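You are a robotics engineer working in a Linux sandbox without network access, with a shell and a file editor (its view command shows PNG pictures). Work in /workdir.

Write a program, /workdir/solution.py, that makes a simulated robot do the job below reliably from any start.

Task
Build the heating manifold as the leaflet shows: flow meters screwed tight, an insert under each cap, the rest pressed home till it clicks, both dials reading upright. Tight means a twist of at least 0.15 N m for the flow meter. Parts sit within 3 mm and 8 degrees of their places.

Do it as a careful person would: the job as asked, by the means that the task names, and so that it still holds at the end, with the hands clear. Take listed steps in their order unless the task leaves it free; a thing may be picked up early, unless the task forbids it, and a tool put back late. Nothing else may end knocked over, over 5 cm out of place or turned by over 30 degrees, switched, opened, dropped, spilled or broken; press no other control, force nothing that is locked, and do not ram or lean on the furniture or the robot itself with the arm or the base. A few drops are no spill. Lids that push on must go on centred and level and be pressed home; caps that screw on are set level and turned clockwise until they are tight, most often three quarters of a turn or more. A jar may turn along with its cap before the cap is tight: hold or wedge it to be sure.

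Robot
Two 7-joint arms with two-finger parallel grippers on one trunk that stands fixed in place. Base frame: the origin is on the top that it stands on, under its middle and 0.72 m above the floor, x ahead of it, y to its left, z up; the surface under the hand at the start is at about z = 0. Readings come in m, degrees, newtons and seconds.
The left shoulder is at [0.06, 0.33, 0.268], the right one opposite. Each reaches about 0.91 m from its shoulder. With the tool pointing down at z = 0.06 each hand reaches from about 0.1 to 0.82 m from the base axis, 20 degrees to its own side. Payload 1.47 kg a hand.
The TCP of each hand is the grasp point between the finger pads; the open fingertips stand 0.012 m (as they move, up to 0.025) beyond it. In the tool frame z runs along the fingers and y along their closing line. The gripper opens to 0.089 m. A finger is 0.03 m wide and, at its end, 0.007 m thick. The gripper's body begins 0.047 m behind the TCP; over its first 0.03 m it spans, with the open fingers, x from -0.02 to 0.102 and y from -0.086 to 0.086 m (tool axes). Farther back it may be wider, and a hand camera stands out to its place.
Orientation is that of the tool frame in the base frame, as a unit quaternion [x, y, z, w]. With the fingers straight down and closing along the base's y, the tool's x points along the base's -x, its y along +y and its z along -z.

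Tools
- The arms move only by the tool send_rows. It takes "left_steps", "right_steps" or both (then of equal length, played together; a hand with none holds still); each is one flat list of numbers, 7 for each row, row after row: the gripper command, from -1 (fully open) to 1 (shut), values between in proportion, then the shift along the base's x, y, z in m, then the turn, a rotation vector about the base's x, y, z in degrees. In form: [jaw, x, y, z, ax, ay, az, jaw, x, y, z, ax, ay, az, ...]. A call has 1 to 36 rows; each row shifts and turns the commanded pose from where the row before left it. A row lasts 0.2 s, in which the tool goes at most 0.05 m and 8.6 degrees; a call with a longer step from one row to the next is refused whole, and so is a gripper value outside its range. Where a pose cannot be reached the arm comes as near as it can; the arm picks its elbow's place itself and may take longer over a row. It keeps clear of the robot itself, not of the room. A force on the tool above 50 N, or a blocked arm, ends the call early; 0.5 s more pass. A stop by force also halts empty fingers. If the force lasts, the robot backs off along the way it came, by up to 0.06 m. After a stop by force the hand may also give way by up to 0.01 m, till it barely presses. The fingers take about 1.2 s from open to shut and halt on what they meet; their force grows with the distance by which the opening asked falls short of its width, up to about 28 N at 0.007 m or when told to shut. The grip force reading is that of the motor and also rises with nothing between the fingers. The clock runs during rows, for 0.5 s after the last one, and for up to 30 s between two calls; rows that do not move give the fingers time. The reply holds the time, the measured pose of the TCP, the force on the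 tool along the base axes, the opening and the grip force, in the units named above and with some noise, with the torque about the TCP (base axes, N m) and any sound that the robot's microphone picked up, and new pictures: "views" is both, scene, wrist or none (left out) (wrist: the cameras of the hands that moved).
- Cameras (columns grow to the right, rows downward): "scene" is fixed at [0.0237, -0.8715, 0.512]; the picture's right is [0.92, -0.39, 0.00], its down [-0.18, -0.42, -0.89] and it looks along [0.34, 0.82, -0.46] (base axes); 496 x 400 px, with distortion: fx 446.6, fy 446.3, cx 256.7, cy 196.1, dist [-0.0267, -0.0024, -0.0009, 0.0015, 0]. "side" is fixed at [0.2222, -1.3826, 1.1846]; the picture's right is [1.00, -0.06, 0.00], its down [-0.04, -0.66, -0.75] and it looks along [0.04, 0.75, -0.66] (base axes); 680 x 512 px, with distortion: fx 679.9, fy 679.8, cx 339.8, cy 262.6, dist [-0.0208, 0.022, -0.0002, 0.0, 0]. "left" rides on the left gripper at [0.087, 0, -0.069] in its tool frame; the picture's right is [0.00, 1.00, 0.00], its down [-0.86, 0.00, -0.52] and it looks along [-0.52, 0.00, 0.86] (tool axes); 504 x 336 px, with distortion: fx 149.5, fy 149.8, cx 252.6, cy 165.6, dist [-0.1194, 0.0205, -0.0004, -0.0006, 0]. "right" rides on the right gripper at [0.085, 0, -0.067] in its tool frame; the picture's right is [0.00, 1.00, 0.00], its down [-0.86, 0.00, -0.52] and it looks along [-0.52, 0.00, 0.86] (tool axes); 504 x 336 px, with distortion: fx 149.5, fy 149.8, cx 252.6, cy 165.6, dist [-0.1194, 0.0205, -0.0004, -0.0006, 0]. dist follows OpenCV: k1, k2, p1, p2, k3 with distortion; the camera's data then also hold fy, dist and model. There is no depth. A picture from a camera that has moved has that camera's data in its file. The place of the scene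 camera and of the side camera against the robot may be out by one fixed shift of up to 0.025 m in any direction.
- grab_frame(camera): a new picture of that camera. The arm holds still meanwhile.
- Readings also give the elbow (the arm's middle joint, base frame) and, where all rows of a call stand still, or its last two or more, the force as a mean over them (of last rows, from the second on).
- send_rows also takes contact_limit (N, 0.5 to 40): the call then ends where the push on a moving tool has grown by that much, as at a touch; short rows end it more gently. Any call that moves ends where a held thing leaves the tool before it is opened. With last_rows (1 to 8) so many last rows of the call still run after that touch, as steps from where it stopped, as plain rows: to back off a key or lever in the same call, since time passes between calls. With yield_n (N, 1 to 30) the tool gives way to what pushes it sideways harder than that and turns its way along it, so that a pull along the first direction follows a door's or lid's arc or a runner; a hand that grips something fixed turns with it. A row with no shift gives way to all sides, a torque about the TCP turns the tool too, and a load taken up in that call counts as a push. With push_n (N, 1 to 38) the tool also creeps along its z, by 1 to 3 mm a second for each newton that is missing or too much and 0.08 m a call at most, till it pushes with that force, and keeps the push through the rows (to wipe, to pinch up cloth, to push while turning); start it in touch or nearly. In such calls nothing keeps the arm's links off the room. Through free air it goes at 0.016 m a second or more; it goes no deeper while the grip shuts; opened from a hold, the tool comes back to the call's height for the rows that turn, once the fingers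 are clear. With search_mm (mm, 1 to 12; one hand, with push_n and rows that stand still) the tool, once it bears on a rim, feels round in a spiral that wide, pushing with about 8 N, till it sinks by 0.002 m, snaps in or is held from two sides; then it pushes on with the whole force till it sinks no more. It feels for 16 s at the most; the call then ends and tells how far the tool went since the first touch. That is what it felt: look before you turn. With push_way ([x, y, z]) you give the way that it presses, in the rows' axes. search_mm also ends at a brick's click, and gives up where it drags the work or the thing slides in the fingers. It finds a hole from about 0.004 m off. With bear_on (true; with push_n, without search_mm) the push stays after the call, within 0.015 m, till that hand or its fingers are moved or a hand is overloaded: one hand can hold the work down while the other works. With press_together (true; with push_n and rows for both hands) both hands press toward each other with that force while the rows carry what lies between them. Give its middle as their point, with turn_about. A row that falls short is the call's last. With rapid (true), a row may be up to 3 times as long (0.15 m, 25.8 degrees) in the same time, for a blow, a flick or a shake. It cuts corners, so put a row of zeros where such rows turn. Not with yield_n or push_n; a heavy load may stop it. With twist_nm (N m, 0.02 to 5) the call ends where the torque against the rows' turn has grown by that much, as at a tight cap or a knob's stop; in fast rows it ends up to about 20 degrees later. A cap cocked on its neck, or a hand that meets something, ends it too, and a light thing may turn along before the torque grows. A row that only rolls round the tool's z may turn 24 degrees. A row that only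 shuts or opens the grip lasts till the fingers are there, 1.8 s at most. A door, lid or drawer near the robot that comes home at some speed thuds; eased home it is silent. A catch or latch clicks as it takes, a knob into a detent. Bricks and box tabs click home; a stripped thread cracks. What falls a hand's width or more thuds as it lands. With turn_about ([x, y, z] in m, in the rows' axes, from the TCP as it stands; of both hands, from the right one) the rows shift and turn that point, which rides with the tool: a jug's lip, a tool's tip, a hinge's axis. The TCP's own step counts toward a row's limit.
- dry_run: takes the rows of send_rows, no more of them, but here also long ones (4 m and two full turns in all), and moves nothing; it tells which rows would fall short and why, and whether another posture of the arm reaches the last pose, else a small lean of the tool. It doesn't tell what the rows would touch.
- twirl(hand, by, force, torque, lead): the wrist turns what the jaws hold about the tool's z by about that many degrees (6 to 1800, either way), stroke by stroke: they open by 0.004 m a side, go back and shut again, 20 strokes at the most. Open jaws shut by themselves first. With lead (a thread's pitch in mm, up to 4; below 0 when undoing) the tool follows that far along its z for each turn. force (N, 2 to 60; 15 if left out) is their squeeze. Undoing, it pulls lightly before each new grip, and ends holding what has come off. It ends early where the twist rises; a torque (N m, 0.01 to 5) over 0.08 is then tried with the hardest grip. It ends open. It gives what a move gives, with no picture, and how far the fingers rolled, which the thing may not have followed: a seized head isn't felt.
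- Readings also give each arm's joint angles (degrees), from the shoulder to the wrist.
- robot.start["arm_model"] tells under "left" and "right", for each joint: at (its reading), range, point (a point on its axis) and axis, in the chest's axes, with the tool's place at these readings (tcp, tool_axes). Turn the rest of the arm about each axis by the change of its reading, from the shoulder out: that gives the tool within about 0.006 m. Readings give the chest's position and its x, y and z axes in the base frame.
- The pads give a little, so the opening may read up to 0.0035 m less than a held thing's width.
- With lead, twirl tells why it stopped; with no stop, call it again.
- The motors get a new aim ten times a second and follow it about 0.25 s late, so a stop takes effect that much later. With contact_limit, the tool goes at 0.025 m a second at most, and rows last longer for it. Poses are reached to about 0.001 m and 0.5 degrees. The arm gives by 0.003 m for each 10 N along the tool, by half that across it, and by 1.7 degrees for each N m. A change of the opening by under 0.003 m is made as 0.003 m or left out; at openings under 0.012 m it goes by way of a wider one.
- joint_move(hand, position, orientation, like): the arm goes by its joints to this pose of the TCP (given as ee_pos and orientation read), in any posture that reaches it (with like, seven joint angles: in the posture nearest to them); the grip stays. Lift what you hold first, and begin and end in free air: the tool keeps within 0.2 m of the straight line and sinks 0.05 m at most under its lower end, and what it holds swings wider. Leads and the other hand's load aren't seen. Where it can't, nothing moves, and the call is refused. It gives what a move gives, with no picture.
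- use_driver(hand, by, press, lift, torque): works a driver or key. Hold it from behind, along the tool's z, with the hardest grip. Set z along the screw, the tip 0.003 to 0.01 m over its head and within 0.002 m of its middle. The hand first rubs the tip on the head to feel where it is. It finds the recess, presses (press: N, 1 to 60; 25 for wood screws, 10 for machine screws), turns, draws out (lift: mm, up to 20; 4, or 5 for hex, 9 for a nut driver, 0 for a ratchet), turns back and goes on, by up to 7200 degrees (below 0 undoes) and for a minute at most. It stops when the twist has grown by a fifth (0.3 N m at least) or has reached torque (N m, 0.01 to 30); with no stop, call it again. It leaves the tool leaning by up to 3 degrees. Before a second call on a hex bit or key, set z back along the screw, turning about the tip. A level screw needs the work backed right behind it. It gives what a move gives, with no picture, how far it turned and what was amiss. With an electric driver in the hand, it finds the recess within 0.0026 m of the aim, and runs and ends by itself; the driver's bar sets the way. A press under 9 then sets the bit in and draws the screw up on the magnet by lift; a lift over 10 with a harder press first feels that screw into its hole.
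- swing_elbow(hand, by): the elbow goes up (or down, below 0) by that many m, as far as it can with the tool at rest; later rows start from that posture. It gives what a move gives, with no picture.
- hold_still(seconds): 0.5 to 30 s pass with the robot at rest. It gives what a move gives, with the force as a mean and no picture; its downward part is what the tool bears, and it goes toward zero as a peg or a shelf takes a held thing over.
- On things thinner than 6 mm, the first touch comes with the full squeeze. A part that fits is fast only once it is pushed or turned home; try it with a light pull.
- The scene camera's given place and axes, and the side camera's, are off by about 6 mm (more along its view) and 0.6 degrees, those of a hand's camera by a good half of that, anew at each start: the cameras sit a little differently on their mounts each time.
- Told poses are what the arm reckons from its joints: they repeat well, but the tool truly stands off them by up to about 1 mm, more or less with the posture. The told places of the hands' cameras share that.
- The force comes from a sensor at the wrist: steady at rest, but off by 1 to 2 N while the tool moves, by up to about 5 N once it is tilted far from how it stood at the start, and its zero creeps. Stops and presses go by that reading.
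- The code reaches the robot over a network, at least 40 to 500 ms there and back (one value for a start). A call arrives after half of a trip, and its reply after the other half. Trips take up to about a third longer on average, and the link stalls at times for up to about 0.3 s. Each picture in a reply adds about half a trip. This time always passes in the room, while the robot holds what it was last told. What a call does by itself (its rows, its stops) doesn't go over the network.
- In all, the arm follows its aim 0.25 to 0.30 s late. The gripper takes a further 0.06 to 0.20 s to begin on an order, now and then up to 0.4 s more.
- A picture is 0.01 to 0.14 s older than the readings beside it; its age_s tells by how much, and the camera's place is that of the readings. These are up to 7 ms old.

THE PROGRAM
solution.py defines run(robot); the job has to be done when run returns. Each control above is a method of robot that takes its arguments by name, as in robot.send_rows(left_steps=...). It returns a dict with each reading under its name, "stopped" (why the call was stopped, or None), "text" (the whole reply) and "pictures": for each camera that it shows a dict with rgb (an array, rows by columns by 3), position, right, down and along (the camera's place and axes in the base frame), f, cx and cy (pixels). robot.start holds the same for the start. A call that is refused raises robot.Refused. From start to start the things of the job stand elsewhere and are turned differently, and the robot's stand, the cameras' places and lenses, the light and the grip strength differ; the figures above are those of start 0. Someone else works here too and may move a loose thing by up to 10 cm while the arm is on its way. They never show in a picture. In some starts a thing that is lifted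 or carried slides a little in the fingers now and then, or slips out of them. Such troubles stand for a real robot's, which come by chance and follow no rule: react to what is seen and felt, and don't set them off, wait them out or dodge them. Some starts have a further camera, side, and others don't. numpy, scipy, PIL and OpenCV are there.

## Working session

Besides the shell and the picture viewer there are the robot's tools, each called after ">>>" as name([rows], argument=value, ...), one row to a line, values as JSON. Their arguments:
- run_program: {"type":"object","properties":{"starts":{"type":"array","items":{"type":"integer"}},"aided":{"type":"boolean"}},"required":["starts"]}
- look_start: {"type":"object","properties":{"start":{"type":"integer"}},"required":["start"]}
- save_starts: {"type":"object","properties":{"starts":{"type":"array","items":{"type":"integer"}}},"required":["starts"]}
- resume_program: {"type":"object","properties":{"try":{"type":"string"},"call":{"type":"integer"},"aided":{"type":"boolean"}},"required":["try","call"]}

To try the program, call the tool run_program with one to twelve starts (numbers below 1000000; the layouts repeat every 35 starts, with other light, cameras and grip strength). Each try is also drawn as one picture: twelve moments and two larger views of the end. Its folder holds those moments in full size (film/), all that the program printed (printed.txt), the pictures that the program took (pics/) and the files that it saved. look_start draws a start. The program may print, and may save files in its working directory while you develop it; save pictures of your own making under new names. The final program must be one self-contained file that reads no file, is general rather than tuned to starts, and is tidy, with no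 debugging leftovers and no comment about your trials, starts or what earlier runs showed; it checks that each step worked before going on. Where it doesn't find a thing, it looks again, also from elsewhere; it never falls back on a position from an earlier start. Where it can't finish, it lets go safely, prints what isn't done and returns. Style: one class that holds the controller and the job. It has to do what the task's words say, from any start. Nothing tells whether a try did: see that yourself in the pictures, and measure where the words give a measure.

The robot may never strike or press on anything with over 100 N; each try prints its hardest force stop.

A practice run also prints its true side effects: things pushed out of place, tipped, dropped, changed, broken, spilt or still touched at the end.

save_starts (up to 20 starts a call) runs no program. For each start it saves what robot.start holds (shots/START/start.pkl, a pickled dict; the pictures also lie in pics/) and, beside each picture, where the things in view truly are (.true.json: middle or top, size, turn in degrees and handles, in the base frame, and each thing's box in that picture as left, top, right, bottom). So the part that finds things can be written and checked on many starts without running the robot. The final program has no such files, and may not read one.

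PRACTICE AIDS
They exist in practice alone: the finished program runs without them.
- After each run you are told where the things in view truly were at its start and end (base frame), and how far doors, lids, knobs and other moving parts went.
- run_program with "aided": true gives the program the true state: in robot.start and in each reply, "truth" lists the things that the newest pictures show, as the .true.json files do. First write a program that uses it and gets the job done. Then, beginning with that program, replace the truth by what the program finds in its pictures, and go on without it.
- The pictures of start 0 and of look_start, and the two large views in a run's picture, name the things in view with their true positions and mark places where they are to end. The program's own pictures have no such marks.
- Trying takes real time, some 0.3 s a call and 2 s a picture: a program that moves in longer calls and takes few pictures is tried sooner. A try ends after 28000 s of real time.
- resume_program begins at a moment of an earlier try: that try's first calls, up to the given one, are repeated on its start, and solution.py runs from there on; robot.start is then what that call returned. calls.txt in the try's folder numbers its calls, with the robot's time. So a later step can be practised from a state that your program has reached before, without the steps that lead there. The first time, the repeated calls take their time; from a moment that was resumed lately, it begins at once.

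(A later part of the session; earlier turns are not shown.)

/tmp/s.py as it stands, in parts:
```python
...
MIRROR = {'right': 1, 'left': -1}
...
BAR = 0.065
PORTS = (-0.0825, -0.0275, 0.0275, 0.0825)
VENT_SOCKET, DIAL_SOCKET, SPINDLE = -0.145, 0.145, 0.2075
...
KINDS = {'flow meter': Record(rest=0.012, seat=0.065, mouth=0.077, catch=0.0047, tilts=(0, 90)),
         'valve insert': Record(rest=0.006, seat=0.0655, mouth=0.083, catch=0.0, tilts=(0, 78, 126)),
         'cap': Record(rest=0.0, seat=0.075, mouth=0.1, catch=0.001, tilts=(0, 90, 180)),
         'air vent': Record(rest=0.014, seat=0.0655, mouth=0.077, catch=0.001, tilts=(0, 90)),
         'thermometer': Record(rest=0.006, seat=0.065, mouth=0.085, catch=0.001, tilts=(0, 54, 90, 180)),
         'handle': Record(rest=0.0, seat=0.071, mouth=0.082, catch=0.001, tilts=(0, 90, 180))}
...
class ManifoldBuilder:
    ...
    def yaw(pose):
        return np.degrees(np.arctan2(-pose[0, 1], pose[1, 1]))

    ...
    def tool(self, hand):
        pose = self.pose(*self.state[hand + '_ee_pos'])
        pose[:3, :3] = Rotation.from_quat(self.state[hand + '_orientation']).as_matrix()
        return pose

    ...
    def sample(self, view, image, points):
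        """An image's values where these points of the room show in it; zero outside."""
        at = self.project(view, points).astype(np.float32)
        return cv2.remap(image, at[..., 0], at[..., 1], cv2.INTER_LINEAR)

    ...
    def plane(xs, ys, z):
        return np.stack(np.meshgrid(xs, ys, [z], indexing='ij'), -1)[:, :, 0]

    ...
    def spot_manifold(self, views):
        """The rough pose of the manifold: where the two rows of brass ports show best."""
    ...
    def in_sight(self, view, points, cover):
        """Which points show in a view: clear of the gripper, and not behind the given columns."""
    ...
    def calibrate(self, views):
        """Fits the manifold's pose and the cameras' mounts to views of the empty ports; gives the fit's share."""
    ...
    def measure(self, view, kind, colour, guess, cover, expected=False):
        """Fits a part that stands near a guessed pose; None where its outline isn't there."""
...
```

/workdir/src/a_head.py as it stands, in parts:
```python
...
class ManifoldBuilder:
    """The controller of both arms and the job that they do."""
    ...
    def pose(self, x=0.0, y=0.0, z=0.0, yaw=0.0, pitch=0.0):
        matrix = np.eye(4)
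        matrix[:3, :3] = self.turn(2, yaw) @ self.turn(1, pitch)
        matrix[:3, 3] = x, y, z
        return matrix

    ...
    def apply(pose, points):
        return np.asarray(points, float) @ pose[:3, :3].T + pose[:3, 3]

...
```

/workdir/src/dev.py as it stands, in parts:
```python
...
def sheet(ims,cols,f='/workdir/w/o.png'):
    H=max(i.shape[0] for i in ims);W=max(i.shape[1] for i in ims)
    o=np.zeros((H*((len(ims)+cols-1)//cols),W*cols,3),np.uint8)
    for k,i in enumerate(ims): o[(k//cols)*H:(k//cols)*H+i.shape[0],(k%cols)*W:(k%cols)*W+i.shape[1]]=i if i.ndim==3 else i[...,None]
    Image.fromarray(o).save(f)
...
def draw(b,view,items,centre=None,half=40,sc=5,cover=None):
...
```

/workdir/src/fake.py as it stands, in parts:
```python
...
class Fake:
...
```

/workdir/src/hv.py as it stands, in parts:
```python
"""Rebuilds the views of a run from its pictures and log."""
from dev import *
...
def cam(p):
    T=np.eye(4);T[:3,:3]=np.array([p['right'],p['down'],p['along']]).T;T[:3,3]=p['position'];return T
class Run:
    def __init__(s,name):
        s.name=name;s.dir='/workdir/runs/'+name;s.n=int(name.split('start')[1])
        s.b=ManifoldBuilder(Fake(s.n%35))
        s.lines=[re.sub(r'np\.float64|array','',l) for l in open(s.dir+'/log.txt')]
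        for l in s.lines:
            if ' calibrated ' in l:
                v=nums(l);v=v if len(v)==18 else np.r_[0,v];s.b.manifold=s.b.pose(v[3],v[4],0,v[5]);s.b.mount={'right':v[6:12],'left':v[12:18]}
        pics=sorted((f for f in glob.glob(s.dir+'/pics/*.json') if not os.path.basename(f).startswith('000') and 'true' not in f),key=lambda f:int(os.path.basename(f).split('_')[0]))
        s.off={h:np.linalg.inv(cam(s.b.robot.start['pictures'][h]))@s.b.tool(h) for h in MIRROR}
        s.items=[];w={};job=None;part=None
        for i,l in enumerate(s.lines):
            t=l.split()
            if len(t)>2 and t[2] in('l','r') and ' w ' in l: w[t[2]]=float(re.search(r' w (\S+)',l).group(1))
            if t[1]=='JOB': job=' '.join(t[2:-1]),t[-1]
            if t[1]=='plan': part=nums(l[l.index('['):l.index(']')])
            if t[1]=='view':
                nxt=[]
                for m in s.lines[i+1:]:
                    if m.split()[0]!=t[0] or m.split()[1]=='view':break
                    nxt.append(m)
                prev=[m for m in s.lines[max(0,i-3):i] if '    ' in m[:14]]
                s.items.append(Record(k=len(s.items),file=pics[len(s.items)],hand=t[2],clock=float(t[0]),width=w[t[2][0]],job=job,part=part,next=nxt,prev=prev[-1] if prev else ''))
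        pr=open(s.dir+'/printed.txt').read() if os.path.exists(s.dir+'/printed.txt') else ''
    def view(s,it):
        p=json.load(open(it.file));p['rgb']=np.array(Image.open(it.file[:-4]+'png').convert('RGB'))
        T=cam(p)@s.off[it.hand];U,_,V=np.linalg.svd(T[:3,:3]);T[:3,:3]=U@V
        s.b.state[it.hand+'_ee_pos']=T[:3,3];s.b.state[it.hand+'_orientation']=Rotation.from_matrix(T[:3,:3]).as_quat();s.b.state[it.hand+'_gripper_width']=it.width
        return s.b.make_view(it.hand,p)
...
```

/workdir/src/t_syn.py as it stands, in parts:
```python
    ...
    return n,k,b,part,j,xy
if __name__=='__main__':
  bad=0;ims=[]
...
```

>>> run_program(starts=[98,99,100,101,102,103,104,106,107,108,109,110])

```text
start 98: the program ran to its end; ended at 1096 s after 423 calls; force stops 0; side effects: none; picture: runs/032_start98/film.png
truly, at the start (base frame, m): valve insert middle [0.22, 0.59, 0.024], turned -126.0 degrees; valve insert middle [0.187, 0.545, 0.024], turned -126.0 degrees; valve insert middle [0.155, 0.501, 0.024], turned -126.0 degrees; valve insert middle [0.122, 0.457, 0.024], turned -126.0 degrees; flow meter middle [0.268, 0.554, 0.044], turned -126.0 degrees; blue valve cap middle [0.17, -0.135, 0.015], turned -92.0 degrees; flow meter middle [0.236, 0.51, 0.044], turned -126.0 degrees; blue valve cap middle [0.114, 0.011, 0.015], turned -80.0 degrees; flow meter middle [0.203, 0.466, 0.044], turned -126.0 degrees; blue valve cap middle [0.338, -0.191, 0.015], turned -117.0 degrees; flow meter middle [0.17, 0.421, 0.044], turned -126.0 degrees; blue valve cap middle [0.264, -0.103, 0.015], turned -63.0 degrees; air vent middle [0.413, -0.275, 0.043], turned -75.0 degrees; red thermometer middle [0.354, -0.291, 0.023], turned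 -75.0 degrees; red handle middle [0.441, -0.067, 0.01], turned -109.0 degrees; air vent middle [0.432, -0.344, 0.043], turned -75.0 degrees
truly, at the end (base frame, m): valve insert middle [0.258, 0.025, 0.083], turned 98.0 degrees; valve insert middle [0.258, 0.08, 0.083], turned 129.0 degrees; flow meter middle [0.388, 0.025, 0.097], turned 162.0 degrees; blue valve cap middle [0.258, 0.025, 0.09], turned -77.0 degrees; flow meter middle [0.388, 0.08, 0.097], turned 148.0 degrees; blue valve cap middle [0.258, 0.19, 0.09], turned -20.0 degrees; flow meter middle [0.388, 0.19, 0.097], turned 9.0 degrees; blue valve cap middle [0.258, 0.08, 0.09], turned -57.0 degrees; flow meter middle [0.388, 0.135, 0.097], turned 11.0 degrees; blue valve cap middle [0.258, 0.135, 0.09], turned -32.0 degrees; air vent middle [0.388, -0.038, 0.094], turned -45.0 degrees; red thermometer middle [0.388, 0.252, 0.082], turned -90.0 degrees; red handle middle [0.388, 0.315, 0.081], turned -90.0 degrees; air vent middle [0.258, -0.038, 0.094], turned -14.0 degrees; blue thermometer middle [0.258, 0.252, 0.082], turned -89.0 degrees; blue handle middle [0.258, 0.315, 0.081], turned -90.0 degrees

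start 99: the program ran to its end; ended at 979 s after 379 calls; force stops 0; side effects: none; picture: runs/032_start99/film.png
truly, at the start (base frame, m): valve insert middle [0.131, 0.613, 0.024], turned -59.0 degrees; valve insert middle [0.16, 0.566, 0.024], turned -59.0 degrees; valve insert middle [0.189, 0.519, 0.024], turned -59.0 degrees; valve insert middle [0.217, 0.472, 0.024], turned -59.0 degrees; flow meter middle [0.182, 0.644, 0.044], turned -59.0 degrees; blue valve cap middle [0.146, -0.096, 0.015], turned -73.0 degrees; flow meter middle [0.211, 0.597, 0.044], turned -59.0 degrees; blue valve cap middle [0.114, 0.015, 0.015], turned -118.0 degrees; flow meter middle [0.24, 0.55, 0.044], turned -59.0 degrees; blue valve cap middle [0.227, -0.094, 0.015], turned -78.0 degrees; flow meter middle [0.268, 0.503, 0.044], turned -59.0 degrees; blue valve cap middle [0.265, -0.009, 0.015], turned -72.0 degrees; air vent middle [0.353, -0.18, 0.043], turned -85.0 degrees; red thermometer middle [0.292, -0.185, 0.023], turned -85.0 degrees; red handle middle [0.361, 0.008, 0.01], turned -95.0 degrees; air vent middle [0.359, -0.252, 0.043], turned -85.0 degrees
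truly, at the end (base frame, m): valve insert middle [0.258, 0.18, 0.083], turned -133.0 degrees; valve insert middle [0.258, 0.29, 0.083], turned -146.0 degrees; flow meter middle [0.388, 0.125, 0.097], turned -178.0 degrees; blue valve cap middle [0.258, 0.235, 0.09], turned -27.0 degrees; flow meter middle [0.388, 0.18, 0.097], turned -163.0 degrees; blue valve cap middle [0.258, 0.29, 0.09], turned -148.0 degrees; flow meter middle [0.388, 0.235, 0.097], turned -118.0 degrees; blue valve cap middle [0.258, 0.18, 0.09], turned -64.0 degrees; flow meter middle [0.388, 0.29, 0.097], turned -101.0 degrees; blue valve cap middle [0.258, 0.125, 0.09], turned -58.0 degrees; air vent middle [0.388, 0.062, 0.094], turned -70.0 degrees; red thermometer middle [0.388, 0.352, 0.082], turned -90.0 degrees; red handle middle [0.388, 0.415, 0.081], turned -90.0 degrees; air vent middle [0.258, 0.062, 0.094], turned -71.0 degrees; blue thermometer middle [0.258, 0.352, 0.082], turned -89.0 degrees; blue handle middle [0.258, 0.415, 0.081], turned -90.0 degrees

start 100: the program ran to its end; ended at 1177 s after 413 calls; force stops 0; side effects: none; picture: runs/032_start100/film.png
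truly, at the start (base frame, m): valve insert middle [0.114, 0.644, 0.024], turned -70.0 degrees; valve insert middle [0.133, 0.593, 0.024], turned -70.0 degrees; valve insert middle [0.152, 0.541, 0.024], turned -70.0 degrees; valve insert middle [0.171, 0.49, 0.024], turned -70.0 degrees; flow meter middle [0.17, 0.665, 0.044], turned -70.0 degrees; blue valve cap middle [0.157, -0.023, 0.015], turned -61.0 degrees; flow meter middle [0.189, 0.614, 0.044], turned -70.0 degrees; blue valve cap middle [0.108, 0.08, 0.015], turned -59.0 degrees; flow meter middle [0.208, 0.562, 0.044], turned -70.0 degrees; blue valve cap middle [0.253, -0.105, 0.015], turned -71.0 degrees; flow meter middle [0.227, 0.51, 0.044], turned -70.0 degrees; blue valve cap middle [0.237, -0.017, 0.015], turned -77.0 degrees; air vent middle [0.392, -0.178, 0.043], turned -77.0 degrees; red thermometer middle [0.331, -0.192, 0.023], turned -77.0 degrees; red handle middle [0.36, 0.006, 0.01], turned -81.0 degrees; air vent middle [0.407, -0.249, 0.043], turned -77.0 degrees
truly, at the end (base frame, m): valve insert middle [0.258, 0.125, 0.083], turned 169.0 degrees; valve insert middle [0.258, 0.18, 0.083], turned -174.0 degrees; flow meter middle [0.388, 0.125, 0.097], turned -169.0 degrees; blue valve cap middle [0.258, 0.18, 0.09], turned -31.0 degrees; flow meter middle [0.388, 0.18, 0.097], turned -144.0 degrees; blue valve cap middle [0.258, 0.29, 0.09], turned -89.0 degrees; flow meter middle [0.388, 0.235, 0.097], turned -159.0 degrees; blue valve cap middle [0.258, 0.235, 0.09], turned -45.0 degrees; flow meter middle [0.388, 0.29, 0.097], turned -127.0 degrees; blue valve cap middle [0.258, 0.125, 0.09], turned -63.0 degrees; air vent middle [0.388, 0.062, 0.094], turned -78.0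 degrees; red thermometer middle [0.388, 0.352, 0.082], turned -89.0 degrees; red handle middle [0.388, 0.415, 0.081], turned -90.0 degrees; air vent middle [0.258, 0.062, 0.094], turned 131.0 degrees; blue thermometer middle [0.258, 0.352, 0.082], turned -90.0 degrees; blue handle middle [0.258, 0.415, 0.081], turned -90.0 degrees

start 101: the program ran to its end; ended at 996 s after 384 calls; force stops 0; side effects: none; picture: runs/032_start101/film.png
truly, at the start (base frame, m): valve insert middle [0.169, 0.717, 0.024], turned -104.0 degrees; valve insert middle [0.157, 0.664, 0.024], turned -104.0 degrees; valve insert middle [0.144, 0.61, 0.024], turned -104.0 degrees; valve insert middle [0.131, 0.557, 0.024], turned -104.0 degrees; flow meter middle [0.228, 0.703, 0.044], turned -104.0 degrees; blue valve cap middle [0.206, 0.017, 0.015], turned -94.0 degrees; flow meter middle [0.215, 0.65, 0.044], turned -104.0 degrees; blue valve cap middle [0.119, 0.114, 0.015], turned -124.0 degrees; flow meter middle [0.202, 0.596, 0.044], turned -104.0 degrees; blue valve cap middle [0.413, 0.088, 0.015], turned -102.0 degrees; flow meter middle [0.189, 0.543, 0.044], turned -104.0 degrees; blue valve cap middle [0.206, 0.073, 0.015], turned -89.0 degrees; air vent middle [0.255, -0.087, 0.043], turned -121.0 degrees; red thermometer middle [0.202, -0.055, 0.023], turned -121.0 degrees; red handle middle [0.358, 0.112, 0.01], turned -101.0 degrees; air vent middle [0.218, -0.149, 0.043], turned -121.0 degrees
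truly, at the end (base frame, m): valve insert middle [0.258, 0.335, 0.083], turned -163.0 degrees; valve insert middle [0.258, 0.225, 0.083], turned -178.0 degrees; flow meter middle [0.388, 0.225, 0.097], turned -175.0 degrees; blue valve cap middle [0.258, 0.39, 0.09], turned 41.0 degrees; flow meter middle [0.388, 0.335, 0.097], turned -175.0 degrees; blue valve cap middle [0.258, 0.335, 0.09], turned -20.0 degrees; flow meter middle [0.388, 0.28, 0.097], turned -176.0 degrees; blue valve cap middle [0.258, 0.225, 0.09], turned -103.0 degrees; flow meter middle [0.388, 0.39, 0.097], turned -161.0 degrees; blue valve cap middle [0.258, 0.28, 0.09], turned -89.0 degrees; air vent middle [0.388, 0.162, 0.094], turned -76.0 degrees; red thermometer middle [0.388, 0.452, 0.082], turned -91.0 degrees; red handle middle [0.388, 0.515, 0.081], turned -90.0 degrees; air vent middle [0.258, 0.162, 0.094], turned -91.0 degrees; blue thermometer middle [0.258, 0.452, 0.082], turned -89.0 degrees; blue handle middle [0.258, 0.515, 0.081], turned -90.0 degrees

start 102: the program ran to its end; ended at 1040 s after 402 calls; force stops 0; side effects: none; picture: runs/032_start102/film.png
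truly, at the start (base frame, m): valve insert middle [0.192, 0.641, 0.024], turned -88.0 degrees; valve insert middle [0.194, 0.586, 0.024], turned -88.0 degrees; valve insert middle [0.196, 0.531, 0.024], turned -88.0 degrees; valve insert middle [0.198, 0.476, 0.024], turned -88.0 degrees; flow meter middle [0.252, 0.644, 0.044], turned -88.0 degrees; blue valve cap middle [0.191, -0.107, 0.015], turned -113.0 degrees; flow meter middle [0.254, 0.589, 0.044], turned -88.0 degrees; blue valve cap middle [0.177, -0.009, 0.015], turned -113.0 degrees; flow meter middle [0.256, 0.534, 0.044], turned -88.0 degrees; blue valve cap middle [0.356, -0.071, 0.015], turned -84.0 degrees; flow meter middle [0.258, 0.479, 0.044], turned -88.0 degrees; blue valve cap middle [0.265, 0.001, 0.015], turned -111.0 degrees; air vent middle [0.393, -0.179, 0.043], turned -109.0 degrees; red thermometer middle [0.334, -0.159, 0.023], turned -109.0 degrees; red handle middle [0.349, 0.022, 0.01], turned -73.0 degrees; air vent middle [0.369, -0.247, 0.043], turned -109.0 degrees
truly, at the end (base frame, m): valve insert middle [0.258, 0.125, 0.083], turned 167.0 degrees; valve insert middle [0.258, 0.18, 0.083], turned 167.0 degrees; valve insert middle [0.258, 0.235, 0.083], turned -177.0 degrees; valve insert middle [0.258, 0.29, 0.083], turned -147.0 degrees; flow meter middle [0.388, 0.125, 0.097], turned -155.0 degrees; blue valve cap middle [0.258, 0.235, 0.09], turned -69.0 degrees; flow meter middle [0.388, 0.18, 0.097], turned -162.0 degrees; blue valve cap middle [0.258, 0.18, 0.09], turned -83.0 degrees; flow meter middle [0.388, 0.235, 0.097], turned -144.0 degrees; blue valve cap middle [0.258, 0.29, 0.09], turned -40.0 degrees; flow meter middle [0.388, 0.29, 0.097],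 turned -132.0 degrees; blue valve cap middle [0.258, 0.125, 0.09], turned -96.0 degrees; air vent middle [0.388, 0.062, 0.094], turned -77.0 degrees; red thermometer middle [0.388, 0.352, 0.082], turned -90.0 degrees; red handle middle [0.388, 0.415, 0.081], turned -90.0 degrees; air vent middle [0.258, 0.062, 0.094], turned -64.0 degrees

start 103: the program ran to its end; ended at 996 s after 375 calls; force stops 0; side effects: none; picture: runs/032_start103/film.png
truly, at the start (base frame, m): valve insert middle [0.326, 0.357, 0.024], turned -125.0 degrees; valve insert middle [0.295, 0.312, 0.024], turned -125.0 degrees; valve insert middle [0.263, 0.268, 0.024], turned -125.0 degrees; valve insert middle [0.231, 0.223, 0.024], turned -125.0 degrees; flow meter middle [0.375, 0.322, 0.044], turned -125.0 degrees; blue valve cap middle [0.184, -0.38, 0.015], turned -60.0 degrees; flow meter middle [0.343, 0.278, 0.044], turned -125.0 degrees; blue valve cap middle [0.222, -0.278, 0.015], turned -64.0 degrees; flow meter middle [0.311, 0.233, 0.044], turned -125.0 degrees; blue valve cap middle [0.316, -0.422, 0.015], turned -104.0 degrees; flow meter middle [0.28, 0.188, 0.044], turned -125.0 degrees; blue valve cap middle [0.17, -0.199, 0.015], turned -99.0 degrees; air vent middle [0.205, -0.449, 0.043], turned -81.0 degrees; red thermometer middle [0.144, -0.459, 0.023], turned -81.0 degrees; red handle middle [0.461, -0.358, 0.01], turned -96.0 degrees; air vent middle [0.216, -0.521, 0.043], turned -81.0 degrees
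truly, at the end (base frame, m): valve insert middle [0.258, -0.175, 0.083], turned 160.0 degrees; valve insert middle [0.258, -0.12, 0.083], turned 175.0 degrees; valve insert middle [0.258, -0.065, 0.083], turned -170.0 degrees; valve insert middle [0.258, -0.01, 0.083], turned -156.0 degrees; flow meter middle [0.388, -0.175, 0.097], turned 175.0 degrees; blue valve cap middle [0.258, -0.065, 0.09], turned -149.0 degrees; flow meter middle [0.388, -0.12, 0.097], turned -155.0 degrees; blue valve cap middle [0.258, -0.175, 0.09], turned -49.0 degrees; flow meter middle [0.388, -0.065, 0.097], turned -156.0 degrees; blue valve cap middle [0.258, -0.01, 0.09], turned -28.0 degrees; flow meter middle [0.388, -0.01, 0.097], turned -138.0 degrees; blue valve cap middle [0.258, -0.12, 0.09], turned -84.0 degrees; air vent middle [0.258, -0.238, 0.094], turned -20.0 degrees; red thermometer middle [0.388, 0.052, 0.082], turned -89.0 degrees; red handle middle [0.388, 0.115, 0.081], turned -90.0 degrees; air vent middle [0.388, -0.238, 0.094], turned -6.0 degrees

start 104: the program ran to its end; ended at 983 s after 381 calls; force stops 0; side effects: none; picture: runs/032_start104/film.png
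truly, at the start (base frame, m): valve insert middle [0.155, 0.655, 0.024], turned -85.0 degrees; valve insert middle [0.161, 0.6, 0.024], turned -85.0 degrees; valve insert middle [0.166, 0.546, 0.024], turned -85.0 degrees; valve insert middle [0.171, 0.491, 0.024], turned -85.0 degrees; flow meter middle [0.215, 0.661, 0.044], turned -85.0 degrees; blue valve cap middle [0.146, 0.032, 0.015], turned -103.0 degrees; flow meter middle [0.22, 0.606, 0.044], turned -85.0 degrees; blue valve cap middle [0.21, 0.008, 0.015], turned -90.0 degrees; flow meter middle [0.225, 0.551, 0.044], turned -85.0 degrees; blue valve cap middle [0.232, -0.064, 0.015], turned -70.0 degrees; flow meter middle [0.231, 0.496, 0.044], turned -85.0 degrees; blue valve cap middle [0.348, 0.025, 0.015], turned -70.0 degrees; air vent middle [0.343, -0.201, 0.043], turned -94.0 degrees; red thermometer middle [0.281, -0.197, 0.023], turned -94.0 degrees; red handle middle [0.344, -0.071, 0.01], turned -98.0 degrees; air vent middle [0.337, -0.273, 0.043], turned -94.0 degrees
truly, at the end (base frame, m): valve insert middle [0.258, 0.235, 0.083], turned -174.0 degrees; valve insert middle [0.258, 0.29, 0.083], turned -145.0 degrees; flow meter middle [0.388, 0.18, 0.097], turned 174.0 degrees; blue valve cap middle [0.258, 0.235, 0.09], turned -73.0 degrees; flow meter middle [0.388, 0.125, 0.097], turned 173.0 degrees; blue valve cap middle [0.258, 0.18, 0.09], turned -44.0 degrees; flow meter middle [0.388, 0.235, 0.097], turned -159.0 degrees; blue valve cap middle [0.258, 0.29, 0.09], turned -55.0 degrees; flow meter middle [0.388, 0.29, 0.097], turned -128.0 degrees; blue valve cap middle [0.258, 0.125, 0.09], turned -70.0 degrees; air vent middle [0.388, 0.062, 0.094], turned -64.0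 degrees; red thermometer middle [0.388, 0.352, 0.082], turned -90.0 degrees; red handle middle [0.388, 0.415, 0.081], turned -90.0 degrees; air vent middle [0.258, 0.062, 0.094], turned -47.0 degrees; blue thermometer middle [0.258, 0.352, 0.082], turned -90.0 degrees; blue handle middle [0.258, 0.415, 0.081], turned -90.0 degrees

start 106: the program ran to its end; ended at 1181 s after 526 calls; force stops 0; side effects: none; picture: runs/032_start106/film.png
truly, at the start (base frame, m): valve insert middle [0.417, 0.354, 0.024], turned -123.0 degrees; valve insert middle [0.387, 0.307, 0.024], turned -123.0 degrees; valve insert middle [0.357, 0.261, 0.024], turned -123.0 degrees; valve insert middle [0.328, 0.214, 0.024], turned -123.0 degrees; flow meter middle [0.467, 0.321, 0.044], turned -123.0 degrees; blue valve cap middle [0.229, -0.377, 0.015], turned -62.0 degrees; flow meter middle [0.438, 0.275, 0.044], turned -123.0 degrees; blue valve cap middle [0.179, -0.211, 0.015], turned -110.0 degrees; flow meter middle [0.408, 0.229, 0.044], turned -123.0 degrees; blue valve cap middle [0.293, -0.375, 0.015], turned -87.0 degrees; flow meter middle [0.378, 0.182, 0.044], turned -123.0 degrees; blue valve cap middle [0.324, -0.26, 0.015], turned -86.0 degrees; air vent middle [0.381, -0.492, 0.043], turned -122.0 degrees; red thermometer middle [0.329, -0.459, 0.023], turned -122.0 degrees; red handle middle [0.36, -0.346, 0.01], turned -82.0 degrees; air vent middle [0.343, -0.553, 0.043], turned -122.0 degrees
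truly, at the end (base frame, m): valve insert middle [0.258, -0.175, 0.083], turned 162.0 degrees; valve insert middle [0.258, -0.01, 0.083], turned 162.0 degrees; valve insert middle [0.258, -0.065, 0.083], turned -42.0 degrees; valve insert middle [0.258, -0.12, 0.083], turned -168.0 degrees; flow meter middle [0.388, -0.12, 0.097], turned 180.0 degrees; blue valve cap middle [0.258, -0.12, 0.09], turned -47.0 degrees; flow meter middle [0.388, -0.065, 0.097], turned -173.0 degrees; blue valve cap middle [0.258, -0.01, 0.09], turned -168.0 degrees; flow meter middle [0.388, -0.175, 0.097], turned -151.0 degrees; blue valve cap middle [0.258, -0.065, 0.09], turned -72.0 degrees; flow meter middle [0.388, -0.01, 0.097], turned -132.0 degrees; blue valve cap middle [0.258, -0.175, 0.09], turned -87.0 degrees; air vent middle [0.388, -0.238, 0.094], turned -77.0 degrees; red thermometer middle [0.388, 0.052, 0.082], turned -92.0 degrees; red handle middle [0.388, 0.115, 0.081], turned -90.0 degrees; air vent middle [0.258, -0.238, 0.094], turned -62.0 degrees

start 107: the program ran to its end; ended at 1015 s after 377 calls; force stops 0; side effects: none; picture: runs/032_start107/film.png
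truly, at the start (base frame, m): valve insert middle [0.373, 0.396, 0.024], turned -117.0 degrees; valve insert middle [0.347, 0.347, 0.024], turned -117.0 degrees; valve insert middle [0.322, 0.298, 0.024], turned -117.0 degrees; valve insert middle [0.297, 0.249, 0.024], turned -117.0 degrees; flow meter middle [0.426, 0.369, 0.044], turned -117.0 degrees; blue valve cap middle [0.129, -0.251, 0.015], turned -105.0 degrees; flow meter middle [0.401, 0.32, 0.044], turned -117.0 degrees; blue valve cap middle [0.199, -0.294, 0.015], turned -86.0 degrees; flow meter middle [0.376, 0.271, 0.044], turned -117.0 degrees; blue valve cap middle [0.18, -0.391, 0.015], turned -59.0 degrees; flow meter middle [0.35, 0.222, 0.044], turned -117.0 degrees; blue valve cap middle [0.31, -0.315, 0.015], turned -97.0 degrees; air vent middle [0.206, -0.481, 0.043], turned -94.0 degrees; red thermometer middle [0.144, -0.476, 0.023], turned -94.0 degrees; red handle middle [0.356, -0.306, 0.01], turned -84.0 degrees; air vent middle [0.201, -0.553, 0.043], turned -94.0 degrees
truly, at the end (base frame, m): valve insert middle [0.258, -0.175, 0.083], turned 168.0 degrees; valve insert middle [0.258, -0.12, 0.083], turned 167.0 degrees; valve insert middle [0.258, -0.065, 0.083], turned -180.0 degrees; valve insert middle [0.258, -0.01, 0.083], turned -162.0 degrees; flow meter middle [0.388, -0.12, 0.097], turned -176.0 degrees; blue valve cap middle [0.258, -0.01, 0.09], turned -106.0 degrees; flow meter middle [0.388, -0.065, 0.097], turned -147.0 degrees; blue valve cap middle [0.258, -0.12, 0.09], turned -71.0 degrees; flow meter middle [0.388, -0.01, 0.097], turned -175.0 degrees; blue valve cap middle [0.258, -0.065, 0.09], turned -149.0 degrees; flow meter middle [0.388, -0.175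, 0.097], turned -130.0 degrees; blue valve cap middle [0.258, -0.175, 0.09], turned -97.0 degrees; air vent middle [0.258, -0.238, 0.094], turned -20.0 degrees; red thermometer middle [0.388, 0.052, 0.082], turned -89.0 degrees; red handle middle [0.388, 0.115, 0.081], turned -90.0 degrees; air vent middle [0.388, -0.238, 0.094], turned -19.0 degrees

start 108: the program ran to its end; ended at 1280 s after 512 calls; force stops 0; side effects: none; picture: runs/032_start108/film.png
truly, at the start (base frame, m): valve insert middle [0.175, 0.675, 0.024], turned -83.0 degrees; valve insert middle [0.181, 0.621, 0.024], turned -83.0 degrees; valve insert middle [0.188, 0.566, 0.024], turned -83.0 degrees; valve insert middle [0.194, 0.511, 0.024], turned -83.0 degrees; flow meter middle [0.234, 0.682, 0.044], turned -83.0 degrees; blue valve cap middle [0.174, -0.057, 0.015], turned -57.0 degrees; flow meter middle [0.241, 0.628, 0.044], turned -83.0 degrees; blue valve cap middle [0.191, 0.038, 0.015], turned -61.0 degrees; flow meter middle [0.247, 0.573, 0.044], turned -83.0 degrees; blue valve cap middle [0.31, -0.096, 0.015], turned -94.0 degrees; flow meter middle [0.254, 0.519, 0.044], turned -83.0 degrees; blue valve cap middle [0.285, -0.011, 0.015], turned -88.0 degrees; air vent middle [0.335, -0.173, 0.043], turned -99.0 degrees; red thermometer middle [0.274, -0.163, 0.023], turned -99.0 degrees; red handle middle [0.358, -0.036, 0.01], turned -78.0 degrees; air vent middle [0.323, -0.244, 0.043], turned -99.0 degrees
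truly, at the end (base frame, m): valve insert middle [0.258, 0.235, 0.083], turned -142.0 degrees; flow meter middle [0.388, 0.235, 0.097], turned -142.0 degrees; blue valve cap middle [0.258, 0.235, 0.09], turned -12.0 degrees; flow meter middle [0.388, 0.18, 0.097], turned -171.0 degrees; blue valve cap middle [0.258, 0.18, 0.09], turned -16.0 degrees; flow meter middle [0.388, 0.125, 0.097], turned 165.0 degrees; blue valve cap middle [0.258, 0.29, 0.09], turned -64.0 degrees; flow meter middle [0.388, 0.29, 0.097], turned -141.0 degrees; blue valve cap middle [0.258, 0.125, 0.09], turned 29.0 degrees; air vent middle [0.388, 0.062, 0.094], turned -83.0 degrees; red thermometer middle [0.388, 0.352, 0.082], turned -90.0 degrees; red handle middle [0.388, 0.415, 0.081], turned -90.0 degrees; air vent middle [0.258, 0.062, 0.094], turned -55.0 degrees; blue thermometer middle [0.258, 0.352, 0.082], turned -87.0 degrees; blue handle middle [0.258, 0.415, 0.081], turned -90.0 degrees

start 109: the program ran to its end; ended at 1016 s after 372 calls; force stops 0; side effects: none; picture: runs/032_start109/film.png
truly, at the start (base frame, m): valve insert middle [0.292, 0.713, 0.024], turned -55.0 degrees; valve insert middle [0.323, 0.668, 0.024], turned -55.0 degrees; valve insert middle [0.354, 0.623, 0.024], turned -55.0 degrees; valve insert middle [0.385, 0.577, 0.024], turned -55.0 degrees; flow meter middle [0.341, 0.747, 0.044], turned -55.0 degrees; blue valve cap middle [0.111, 0.12, 0.015], turned -72.0 degrees; flow meter middle [0.372, 0.702, 0.044], turned -55.0 degrees; blue valve cap middle [0.167, 0.199, 0.015], turned -114.0 degrees; flow meter middle [0.404, 0.657, 0.044], turned -55.0 degrees; blue valve cap middle [0.212, -0.004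, 0.015], turned -114.0 degrees; flow meter middle [0.435, 0.611, 0.044], turned -55.0 degrees; blue valve cap middle [0.197, 0.093, 0.015], turned -112.0 degrees; air vent middle [0.259, -0.107, 0.043], turned -115.0 degrees; red thermometer middle [0.203, -0.08, 0.023], turned -115.0 degrees; red handle middle [0.343, 0.117, 0.01], turned -100.0 degrees; air vent middle [0.228, -0.172, 0.043], turned -115.0 degrees
truly, at the end (base frame, m): valve insert middle [0.258, 0.335, 0.083], turned -101.0 degrees; valve insert middle [0.258, 0.28, 0.083], turned -100.0 degrees; valve insert middle [0.258, 0.225, 0.083], turned -115.0 degrees; flow meter middle [0.388, 0.39, 0.097], turned -85.0 degrees; blue valve cap middle [0.258, 0.335, 0.09], turned 63.0 degrees; flow meter middle [0.388, 0.335, 0.097], turned -115.0 degrees; blue valve cap middle [0.258, 0.39, 0.09], turned -25.0 degrees; flow meter middle [0.388, 0.225, 0.097], turned -100.0 degrees; blue valve cap middle [0.258, 0.225, 0.09], turned -84.0 degrees; flow meter middle [0.388, 0.28, 0.097], turned -100.0 degrees; blue valve cap middle [0.258, 0.28, 0.09], turned -111.0 degrees; air vent middle [0.388, 0.162, 0.094], turned -69.0 degrees; red thermometer middle [0.388, 0.452, 0.082], turned -90.0 degrees; red handle middle [0.388, 0.515, 0.081], turned -90.0 degrees; air vent middle [0.258, 0.162, 0.094], turned -84.0 degrees; blue thermometer middle [0.258, 0.452, 0.082], turned -89.0 degrees

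start 110: the program ran to its end; ended at 1006 s after 376 calls; force stops 0; side effects: none; picture: runs/032_start110/film.png
truly, at the start (base frame, m): valve insert middle [0.283, 0.5, 0.024], turned -104.0 degrees; valve insert middle [0.27, 0.446, 0.024], turned -104.0 degrees; valve insert middle [0.256, 0.393, 0.024], turned -104.0 degrees; valve insert middle [0.243, 0.34, 0.024], turned -104.0 degrees; flow meter middle [0.341, 0.485, 0.044], turned -104.0 degrees; blue valve cap middle [0.137, -0.212, 0.015], turned -57.0 degrees; flow meter middle [0.328, 0.432, 0.044], turned -104.0 degrees; blue valve cap middle [0.1, -0.128, 0.015], turned -122.0 degrees; flow meter middle [0.315, 0.379, 0.044], turned -104.0 degrees; blue valve cap middle [0.211, -0.238, 0.015], turned -72.0 degrees; flow meter middle [0.301, 0.325, 0.044], turned -104.0 degrees; blue valve cap middle [0.338, -0.266, 0.015], turned -115.0 degrees; air vent middle [0.274, -0.383, 0.043], turned -68.0 degrees; red thermometer middle [0.216, -0.407, 0.023], turned -68.0 degrees; red handle middle [0.357, -0.191, 0.01], turned -108.0 degrees; air vent middle [0.301, -0.45, 0.043], turned -68.0 degrees
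truly, at the end (base frame, m): valve insert middle [0.258, -0.075, 0.083], turned 151.0 degrees; valve insert middle [0.258, -0.02, 0.083], turned -180.0 degrees; valve insert middle [0.258, 0.035, 0.083], turned -179.0 degrees; valve insert middle [0.258, 0.09, 0.083], turned -148.0 degrees; flow meter middle [0.388, -0.075, 0.097], turned 155.0 degrees; blue valve cap middle [0.258, 0.09, 0.09], turned -131.0 degrees; flow meter middle [0.388, -0.02, 0.097], turned -176.0 degrees; blue valve cap middle [0.258, 0.035, 0.09], turned -137.0 degrees; flow meter middle [0.388, 0.035, 0.097], turned -118.0 degrees; blue valve cap middle [0.258, -0.075, 0.09], turned -57.0 degrees; flow meter middle [0.388, 0.09, 0.097], turned -132.0 degrees; blue valve cap middle [0.258, -0.02, 0.09], turned -114.0 degrees; air vent middle [0.388, -0.138, 0.094], turned -50.0 degrees; red thermometer middle [0.388, 0.152, 0.082], turned -90.0 degrees; red handle middle [0.388, 0.215, 0.081], turned -90.0 degrees; air vent middle [0.258, -0.138, 0.094], turned -7.0 degrees
```

```bash
cd /workdir/runs; wc -c 032_*/printed.txt | tr '\n' ' '; cd ../src; cat > t_ver.py <<'E'
"""t_ver.py RUNGLOB : per run, each near port just before its cap went on, and the blue dial and handle at the end"""
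from hv import *
class Bare(Run):
    def __init__(s,d):
        s.dir=d;s.n=int(d.split('start')[1]);s.b=b=ManifoldBuilder(Fake(s.n%35))
        s.off={h:np.linalg.inv(cam(b.robot.start['pictures'][h]))@b.tool(h) for h in MIRROR}
        pics=sorted((f for f in glob.glob(d+'/pics/*.json') if not os.path.basename(f).startswith('000') and 'true' not in f),key=lambda f:int(os.path.basename(f).split('_')[0]))
        s.items=[Record(file=f,hand=f[:-5].split('_')[-1],width=0.05) for f in pics]
        first=[s.view(it) for it in s.items[:8]]
        b.manifold=b.spot_manifold(list(b.first_views.values()));b.calibrate(first)
def crop(b,v,p,h,n=110):
    a=np.linspace(h,-h,n);im=b.sample(v,v.rgb,b.apply(b.pose(*p),b.plane(a,a,0)))
    return np.clip(im*min(2.2,130/np.median(v.rgb[:200,:,1])),0,255).astype(np.uint8)
if __name__=='__main__':
  ims=[]
  for d in sorted(glob.glob('/workdir/runs/'+sys.argv[1]),key=lambda d:int(d.split('start')[1])):
    r=Bare(d);b=r.b;views=[r.view(it) for it in r.items];row=[]
    for y in PORTS:
        p=b.apply(b.manifold,(-BAR,y,0.0945));last=None
        for v in views:
            ring=b.apply(b.pose(*p),b.plane((-.005,0,.005),(-.005,0,.005),0))
            if np.linalg.norm(v.position-p)<0.17 and b.in_sight(v,ring.reshape(-1,3),None).all():
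                c=b.sample(v,v.rgb,ring).reshape(-1,3).mean(0)
                if c[0]>c[2]*1.15 and c[1]>c[2]*1.1: last=v
        row.append(crop(b,last,p,0.024) if last else np.zeros((110,110,3),np.uint8))
    v=views[-1];out=[]
    for kind,y,h,z in(('thermometer',DIAL_SOCKET,0.024,0.099),('handle',SPINDLE,0.034,0.088)):
        seat=b.manifold@b.pose(-BAR,y,KINDS[kind].seat);m=b.measure(v,kind,'blue',seat,None,True)
        out.append(m and (round(float(np.linalg.norm((m.pose-seat)[:2,3]))*1000,1),round(float(b.yaw(m.pose)),1)))
        row.append(crop(b,v,(*seat[:2,3],z),h))
    cv2.putText(row[0],str(r.n),(2,14),0,.5,(255,255,0),2);ims+=row
    print(r.n,'pictures',len(views),'blue dial, handle (mm, deg)',out)
  sheet(ims,12)
E
python t_ver.py '032_*'
```

```text
0 032_start100/printed.txt 0 032_start101/printed.txt 0 032_start102/printed.txt 0 032_start103/printed.txt 0 032_start104/printed.txt 0 032_start106/printed.txt 0 032_start107/printed.txt 0 032_start108/printed.txt 0 032_start109/printed.txt 0 032_start110/printed.txt 0 032_start98/printed.txt 0 032_start99/printed.txt 0 total 98 pictures 73 blue dial, handle (mm, deg) [(2.1, 0.1), (1.0, -0.8)]
99 pictures 67 blue dial, handle (mm, deg) [(1.4, -0.1), (2.3, -0.0)]
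100 pictures 79 blue dial, handle (mm, deg) [(3.7, 3.2), (1.3, 0.1)]
101 pictures 69 blue dial, handle (mm, deg) [(1.9, -0.2), (1.3, -0.1)]
102 pictures 70 blue dial, handle (mm, deg) [(1.2, 0.1), (0.6, -0.4)]
103 pictures 68 blue dial, handle (mm, deg) [(1.2, 0.1), (0.7, -0.4)]
104 pictures 67 blue dial, handle (mm, deg) [(2.3, -0.2), (2.3, -0.3)]
106 pictures 102 blue dial, handle (mm, deg) [(1.3, 0.1), (1.3, 0.2)]
107 pictures 67 blue dial, handle (mm, deg) [(2.4, -0.1), (1.7, -0.7)]
108 pictures 90 blue dial, handle (mm, deg) [(0.4, 2.9), (0.2, -0.2)]
109 pictures 67 blue dial, handle (mm, deg) [(0.4, 0.9), (0.1, 0.0)]
110 pictures 66 blue dial, handle (mm, deg) [(0.5, -0.0), (0.3, 0.3)]
```

View /workdir/w/o.png

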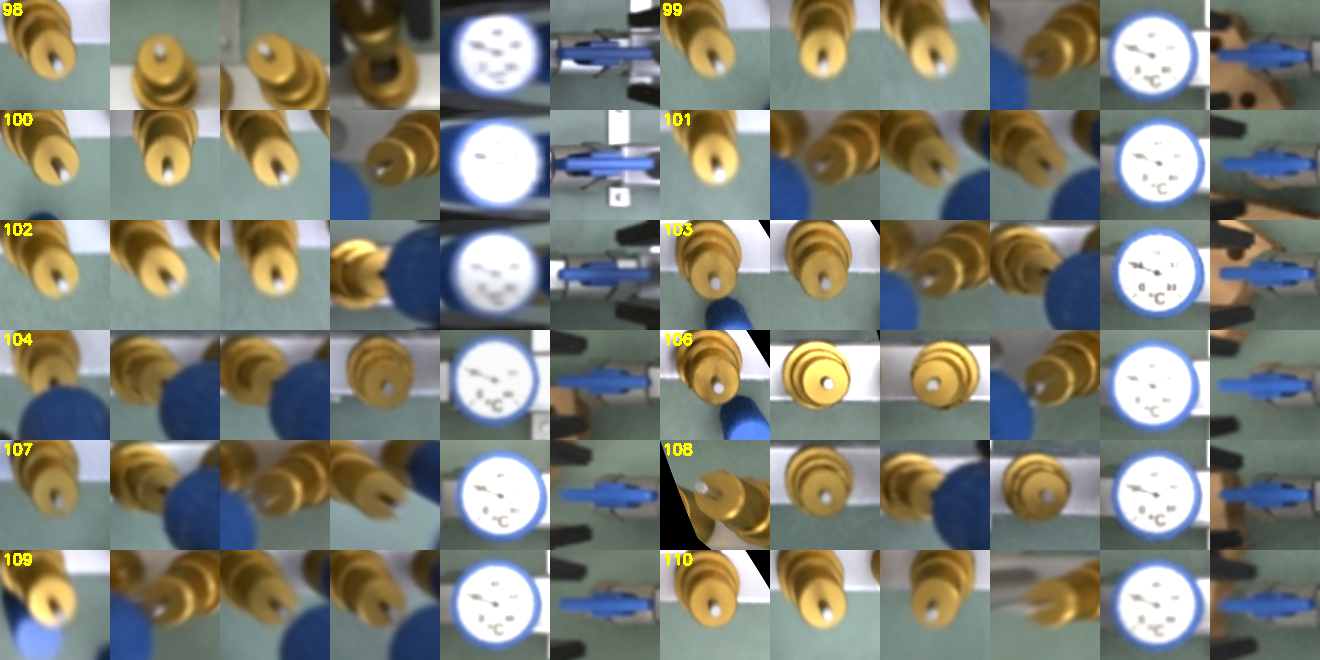

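```bash
cd /workdir/src; cat > t_ver2.py <<'E'
from t_ver import *
r=Bare('/workdir/runs/032_start98');b=r.b;p=b.apply(b.manifold,(-BAR,PORTS[3],0.0945));ims=[]
for it in r.items[28:]:
    v=r.view(it)
    if np.linalg.norm(v.position-p)<0.24 and b.in_sight(v,p[None],None).all():
        im=crop(b,v,p,0.03);cv2.putText(im,os.path.basename(it.file)[:3],(2,14),0,.5,(255,255,0),2);ims.append(im)
ims=ims[:12];ims+=[np.zeros((110,110,3),np.uint8)]*(12-len(ims))
sheet(ims,12,'/workdir/w/o2.png')
E
python t_ver2.py; cd ../runs; python - <<'E'
import glob,re
for n in (98,100,106,108,110):
    L=[l.split() for l in open(f'032_start{n}/calls.txt') if l[0].isdigit()]
    s=''.join({'send_rows':'.','joint_move':'j','grab_frame':'G','twirl':'T'}.get(t[3],'?') for t in L)
    print(n,s)
E
head -3 032_start106/calls.txt; ls 032_start106/pics | head -12 | tr '\n' ' '; cat 032_start106/pics/$(ls 032_start106/pics | grep json | sed -n 30p) | cut -c1-600
```

```text
98 jjGjGjGjGjjjGjGjGjG.jG..G..jG....jG.jG.G..jG......TT..jjG.G..jjG........TT..jjjG..G..jjjjjjG.......T..jjjG..G..jjjjjG........TT..jjG.G..jjG.......jjG.G..jjG........jG.G..jjG.........jjjG..G..jjjjjG........jjG.G..jjG........jG.G..jjG.........jjG..G..jjG.......jjG.G..jjG.......jjGjGjG.jG..G..jG...........jG.G..jG........jG..G..jjG............G.jjG.G..jjG..........Gjj.jjG.G..jjG..........Gj.jG.G..jjG............Gjj
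100 jjGjGjGjGjjjGjGjGjGjG.jG.G..jjG.......TT..jjG.G..jjG........TT..jG.G..jjG.......TT..jjG.G..jjG......TT..jjG.G..jjG.........jG.G..jjG........jG.G..jjG.......jjG.G..jjG.......jjG.G..jjG.........jG..G..jjG........jG..G..jG........jjG.G..jjG........jG.G..jG............jG.G..jjjjGjGjGjG.jjGjGjGj...jj....jGjGjG.jG..G..jG...........j.jjG..G..jjG.........G.jG.G..jjG.........G.jjG.G..jjG.........G.jG..G..jjG.........Gj
106 jjGjGjGjGjjjGjGjGjG.jG.G..jG......TT..jjG..G..jjG........T..jjG.G..j....jGjGjGjGjGjGjGjGjGjjGjGjGjGjGjGjGjGjGjGjjG.jG.G..jjG.........TT..jjG..G..jjG........TT..jG..G..jjG........jjG.G..jjG.........jjG..G..jjGjGjG.j....jjjjjjjj....jGjGjG.j...jjjj....jjjGjGjG.j....j.....jGjGjG.jG.G..jjG.........jG..G..jjG.......jG.G..jjG........jG..G..jjG.........jG..G..jjG.........jjG..G..jjG.......j.jG.G..jG...........jG..G..jG..........jG..G..jjG.........G.jjG.G..jjG......G.jjG.G..jjG............G.jjG..G..jjG..........Gj
108 jjGjGjGjGjjjGjGjGjGjG.jG.G..jjG.........TT..jjG..G..jjG........TT..jjG..G..jjG.......T..jG..G..jjG.......TT..jG.G..jjG.......jjG..G..jjG.........jjG.G..jjG........jG.G..jjG........jjG.G..jjGjGjG.j...jj.....jGjGjGj.jj....jj.....jGjGjGj.j...jj....jGjGjG.j....jj....jGjGjGj.j....jjjj....jjGjGjGj.j....jjjj....jGjGjG.jG.G..jjG.........jjG.G..jjG.......jjG.G..jjG.......j.jG..G..jjG........jG.G..jG............jG.G..jG...........j.jjG.G..jjG........G.jjG..G..jjG......G.jjG..G..jjG..........G.jjG.G..jjG..........Gj
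110 ..jjGjGjGjGjjGjGjGjG.jG.G..jG......TT..jjG.G..jG.......TT..jjG.G..jjG........TT..jG.G..jjG......TT..jjG.G..jjG........jjG..G..jjG........jG..G..jG........jG..G..jjG........jjG..G..jjG.......jG.G..jjG........jjG.G..jjG........jjG..G..jjG........jG..G..jG..........j.jG.G..jG.........jG..G..jjG.........G.jjG.G..jjG..........G.jjG..G..jjG.............G.jjG.G..jjG............Gjj
1 4.1 s joint_move
2 6.4 s joint_move
3 6.5 s grab_frame
000_left.json 000_left.png 000_right.json 000_right.png 000_scene.json 000_scene.png 000_side.json 000_side.png 004_right.json 004_right.png 006_right.json 006_right.png {"position": [0.4775, -0.0661, 0.2698], "right": [0.4964, -0.8681, 0.0007], "down": [-0.7425, -0.4242, 0.5184], "along": [-0.4497, -0.2579, -0.8551], "f": 149.5, "cx": 252.6, "cy": 165.6, "fy": 149.8, "dist": [-0.1194, 0.0205, -0.0004, -0.0006, 0], "model": "radial", "age_s": 0.05}
```

View /workdir/w/o2.png

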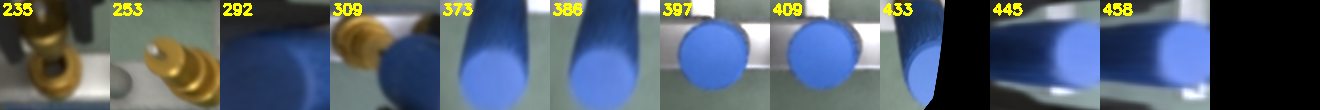

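```bash
cd /workdir/src; cat > t_ev2.py <<'E'
"""t_ev2.py RUNDIR:k,k,... : the k-th pictures"""
from t_ver import *
ims=[]
for arg in sys.argv[1:]:
    name,ks=arg.split(':');r=Bare('/workdir/runs/'+name.replace('_','_start'))
    for k in map(int,ks.split(',')):
        v=r.view(r.items[k]);im=draw(r.b,v,[],None,sc=1)[:,80:420].copy();cv2.putText(im,f'{name} #{k} {v.tool[:3,3].round(2)}',(2,12),0,.45,(255,255,0),1);ims.append(im)
sheet(ims,4)
E
cd ../runs; python - <<'E'
for n in (100,106,108):
    L=[l.split() for l in open(f'032_start{n}/calls.txt') if l[0].isdigit()];k=0;s=''
    for t in L:
        c={'send_rows':'.','joint_move':'j','grab_frame':'G','twirl':'T'}[t[3]]
        if c=='G': c=f'[{k}]';k+=1
        s+=c
    import re
    print(n,[m.group(0) for m in re.finditer(r'\[\d+\]\.*j*\.*j*(?:j*\[\d+\]){3,}',s)][1:3])
E
```

```text
100 ['[49]..jjjj[50]j[51]j[52]j[53]']
106 ['[15]..j....j[16]j[17]j[18]j[19]j[20]j[21]j[22]j[23]j[24]jj[25]j[26]j[27]j[28]j[29]j[30]j[31]j[32]j[33]j[34]jj[35]', '[49]..jj[50]j[51]j[52]']
108 ['[34]..jj[35]j[36]j[37]']
```

```bash
cd /workdir/src; python t_ev2.py 032_106:15,16,17,35,36,37,51,52 032_108:34,36,37 032_100:53
```

```text
(no output)
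```

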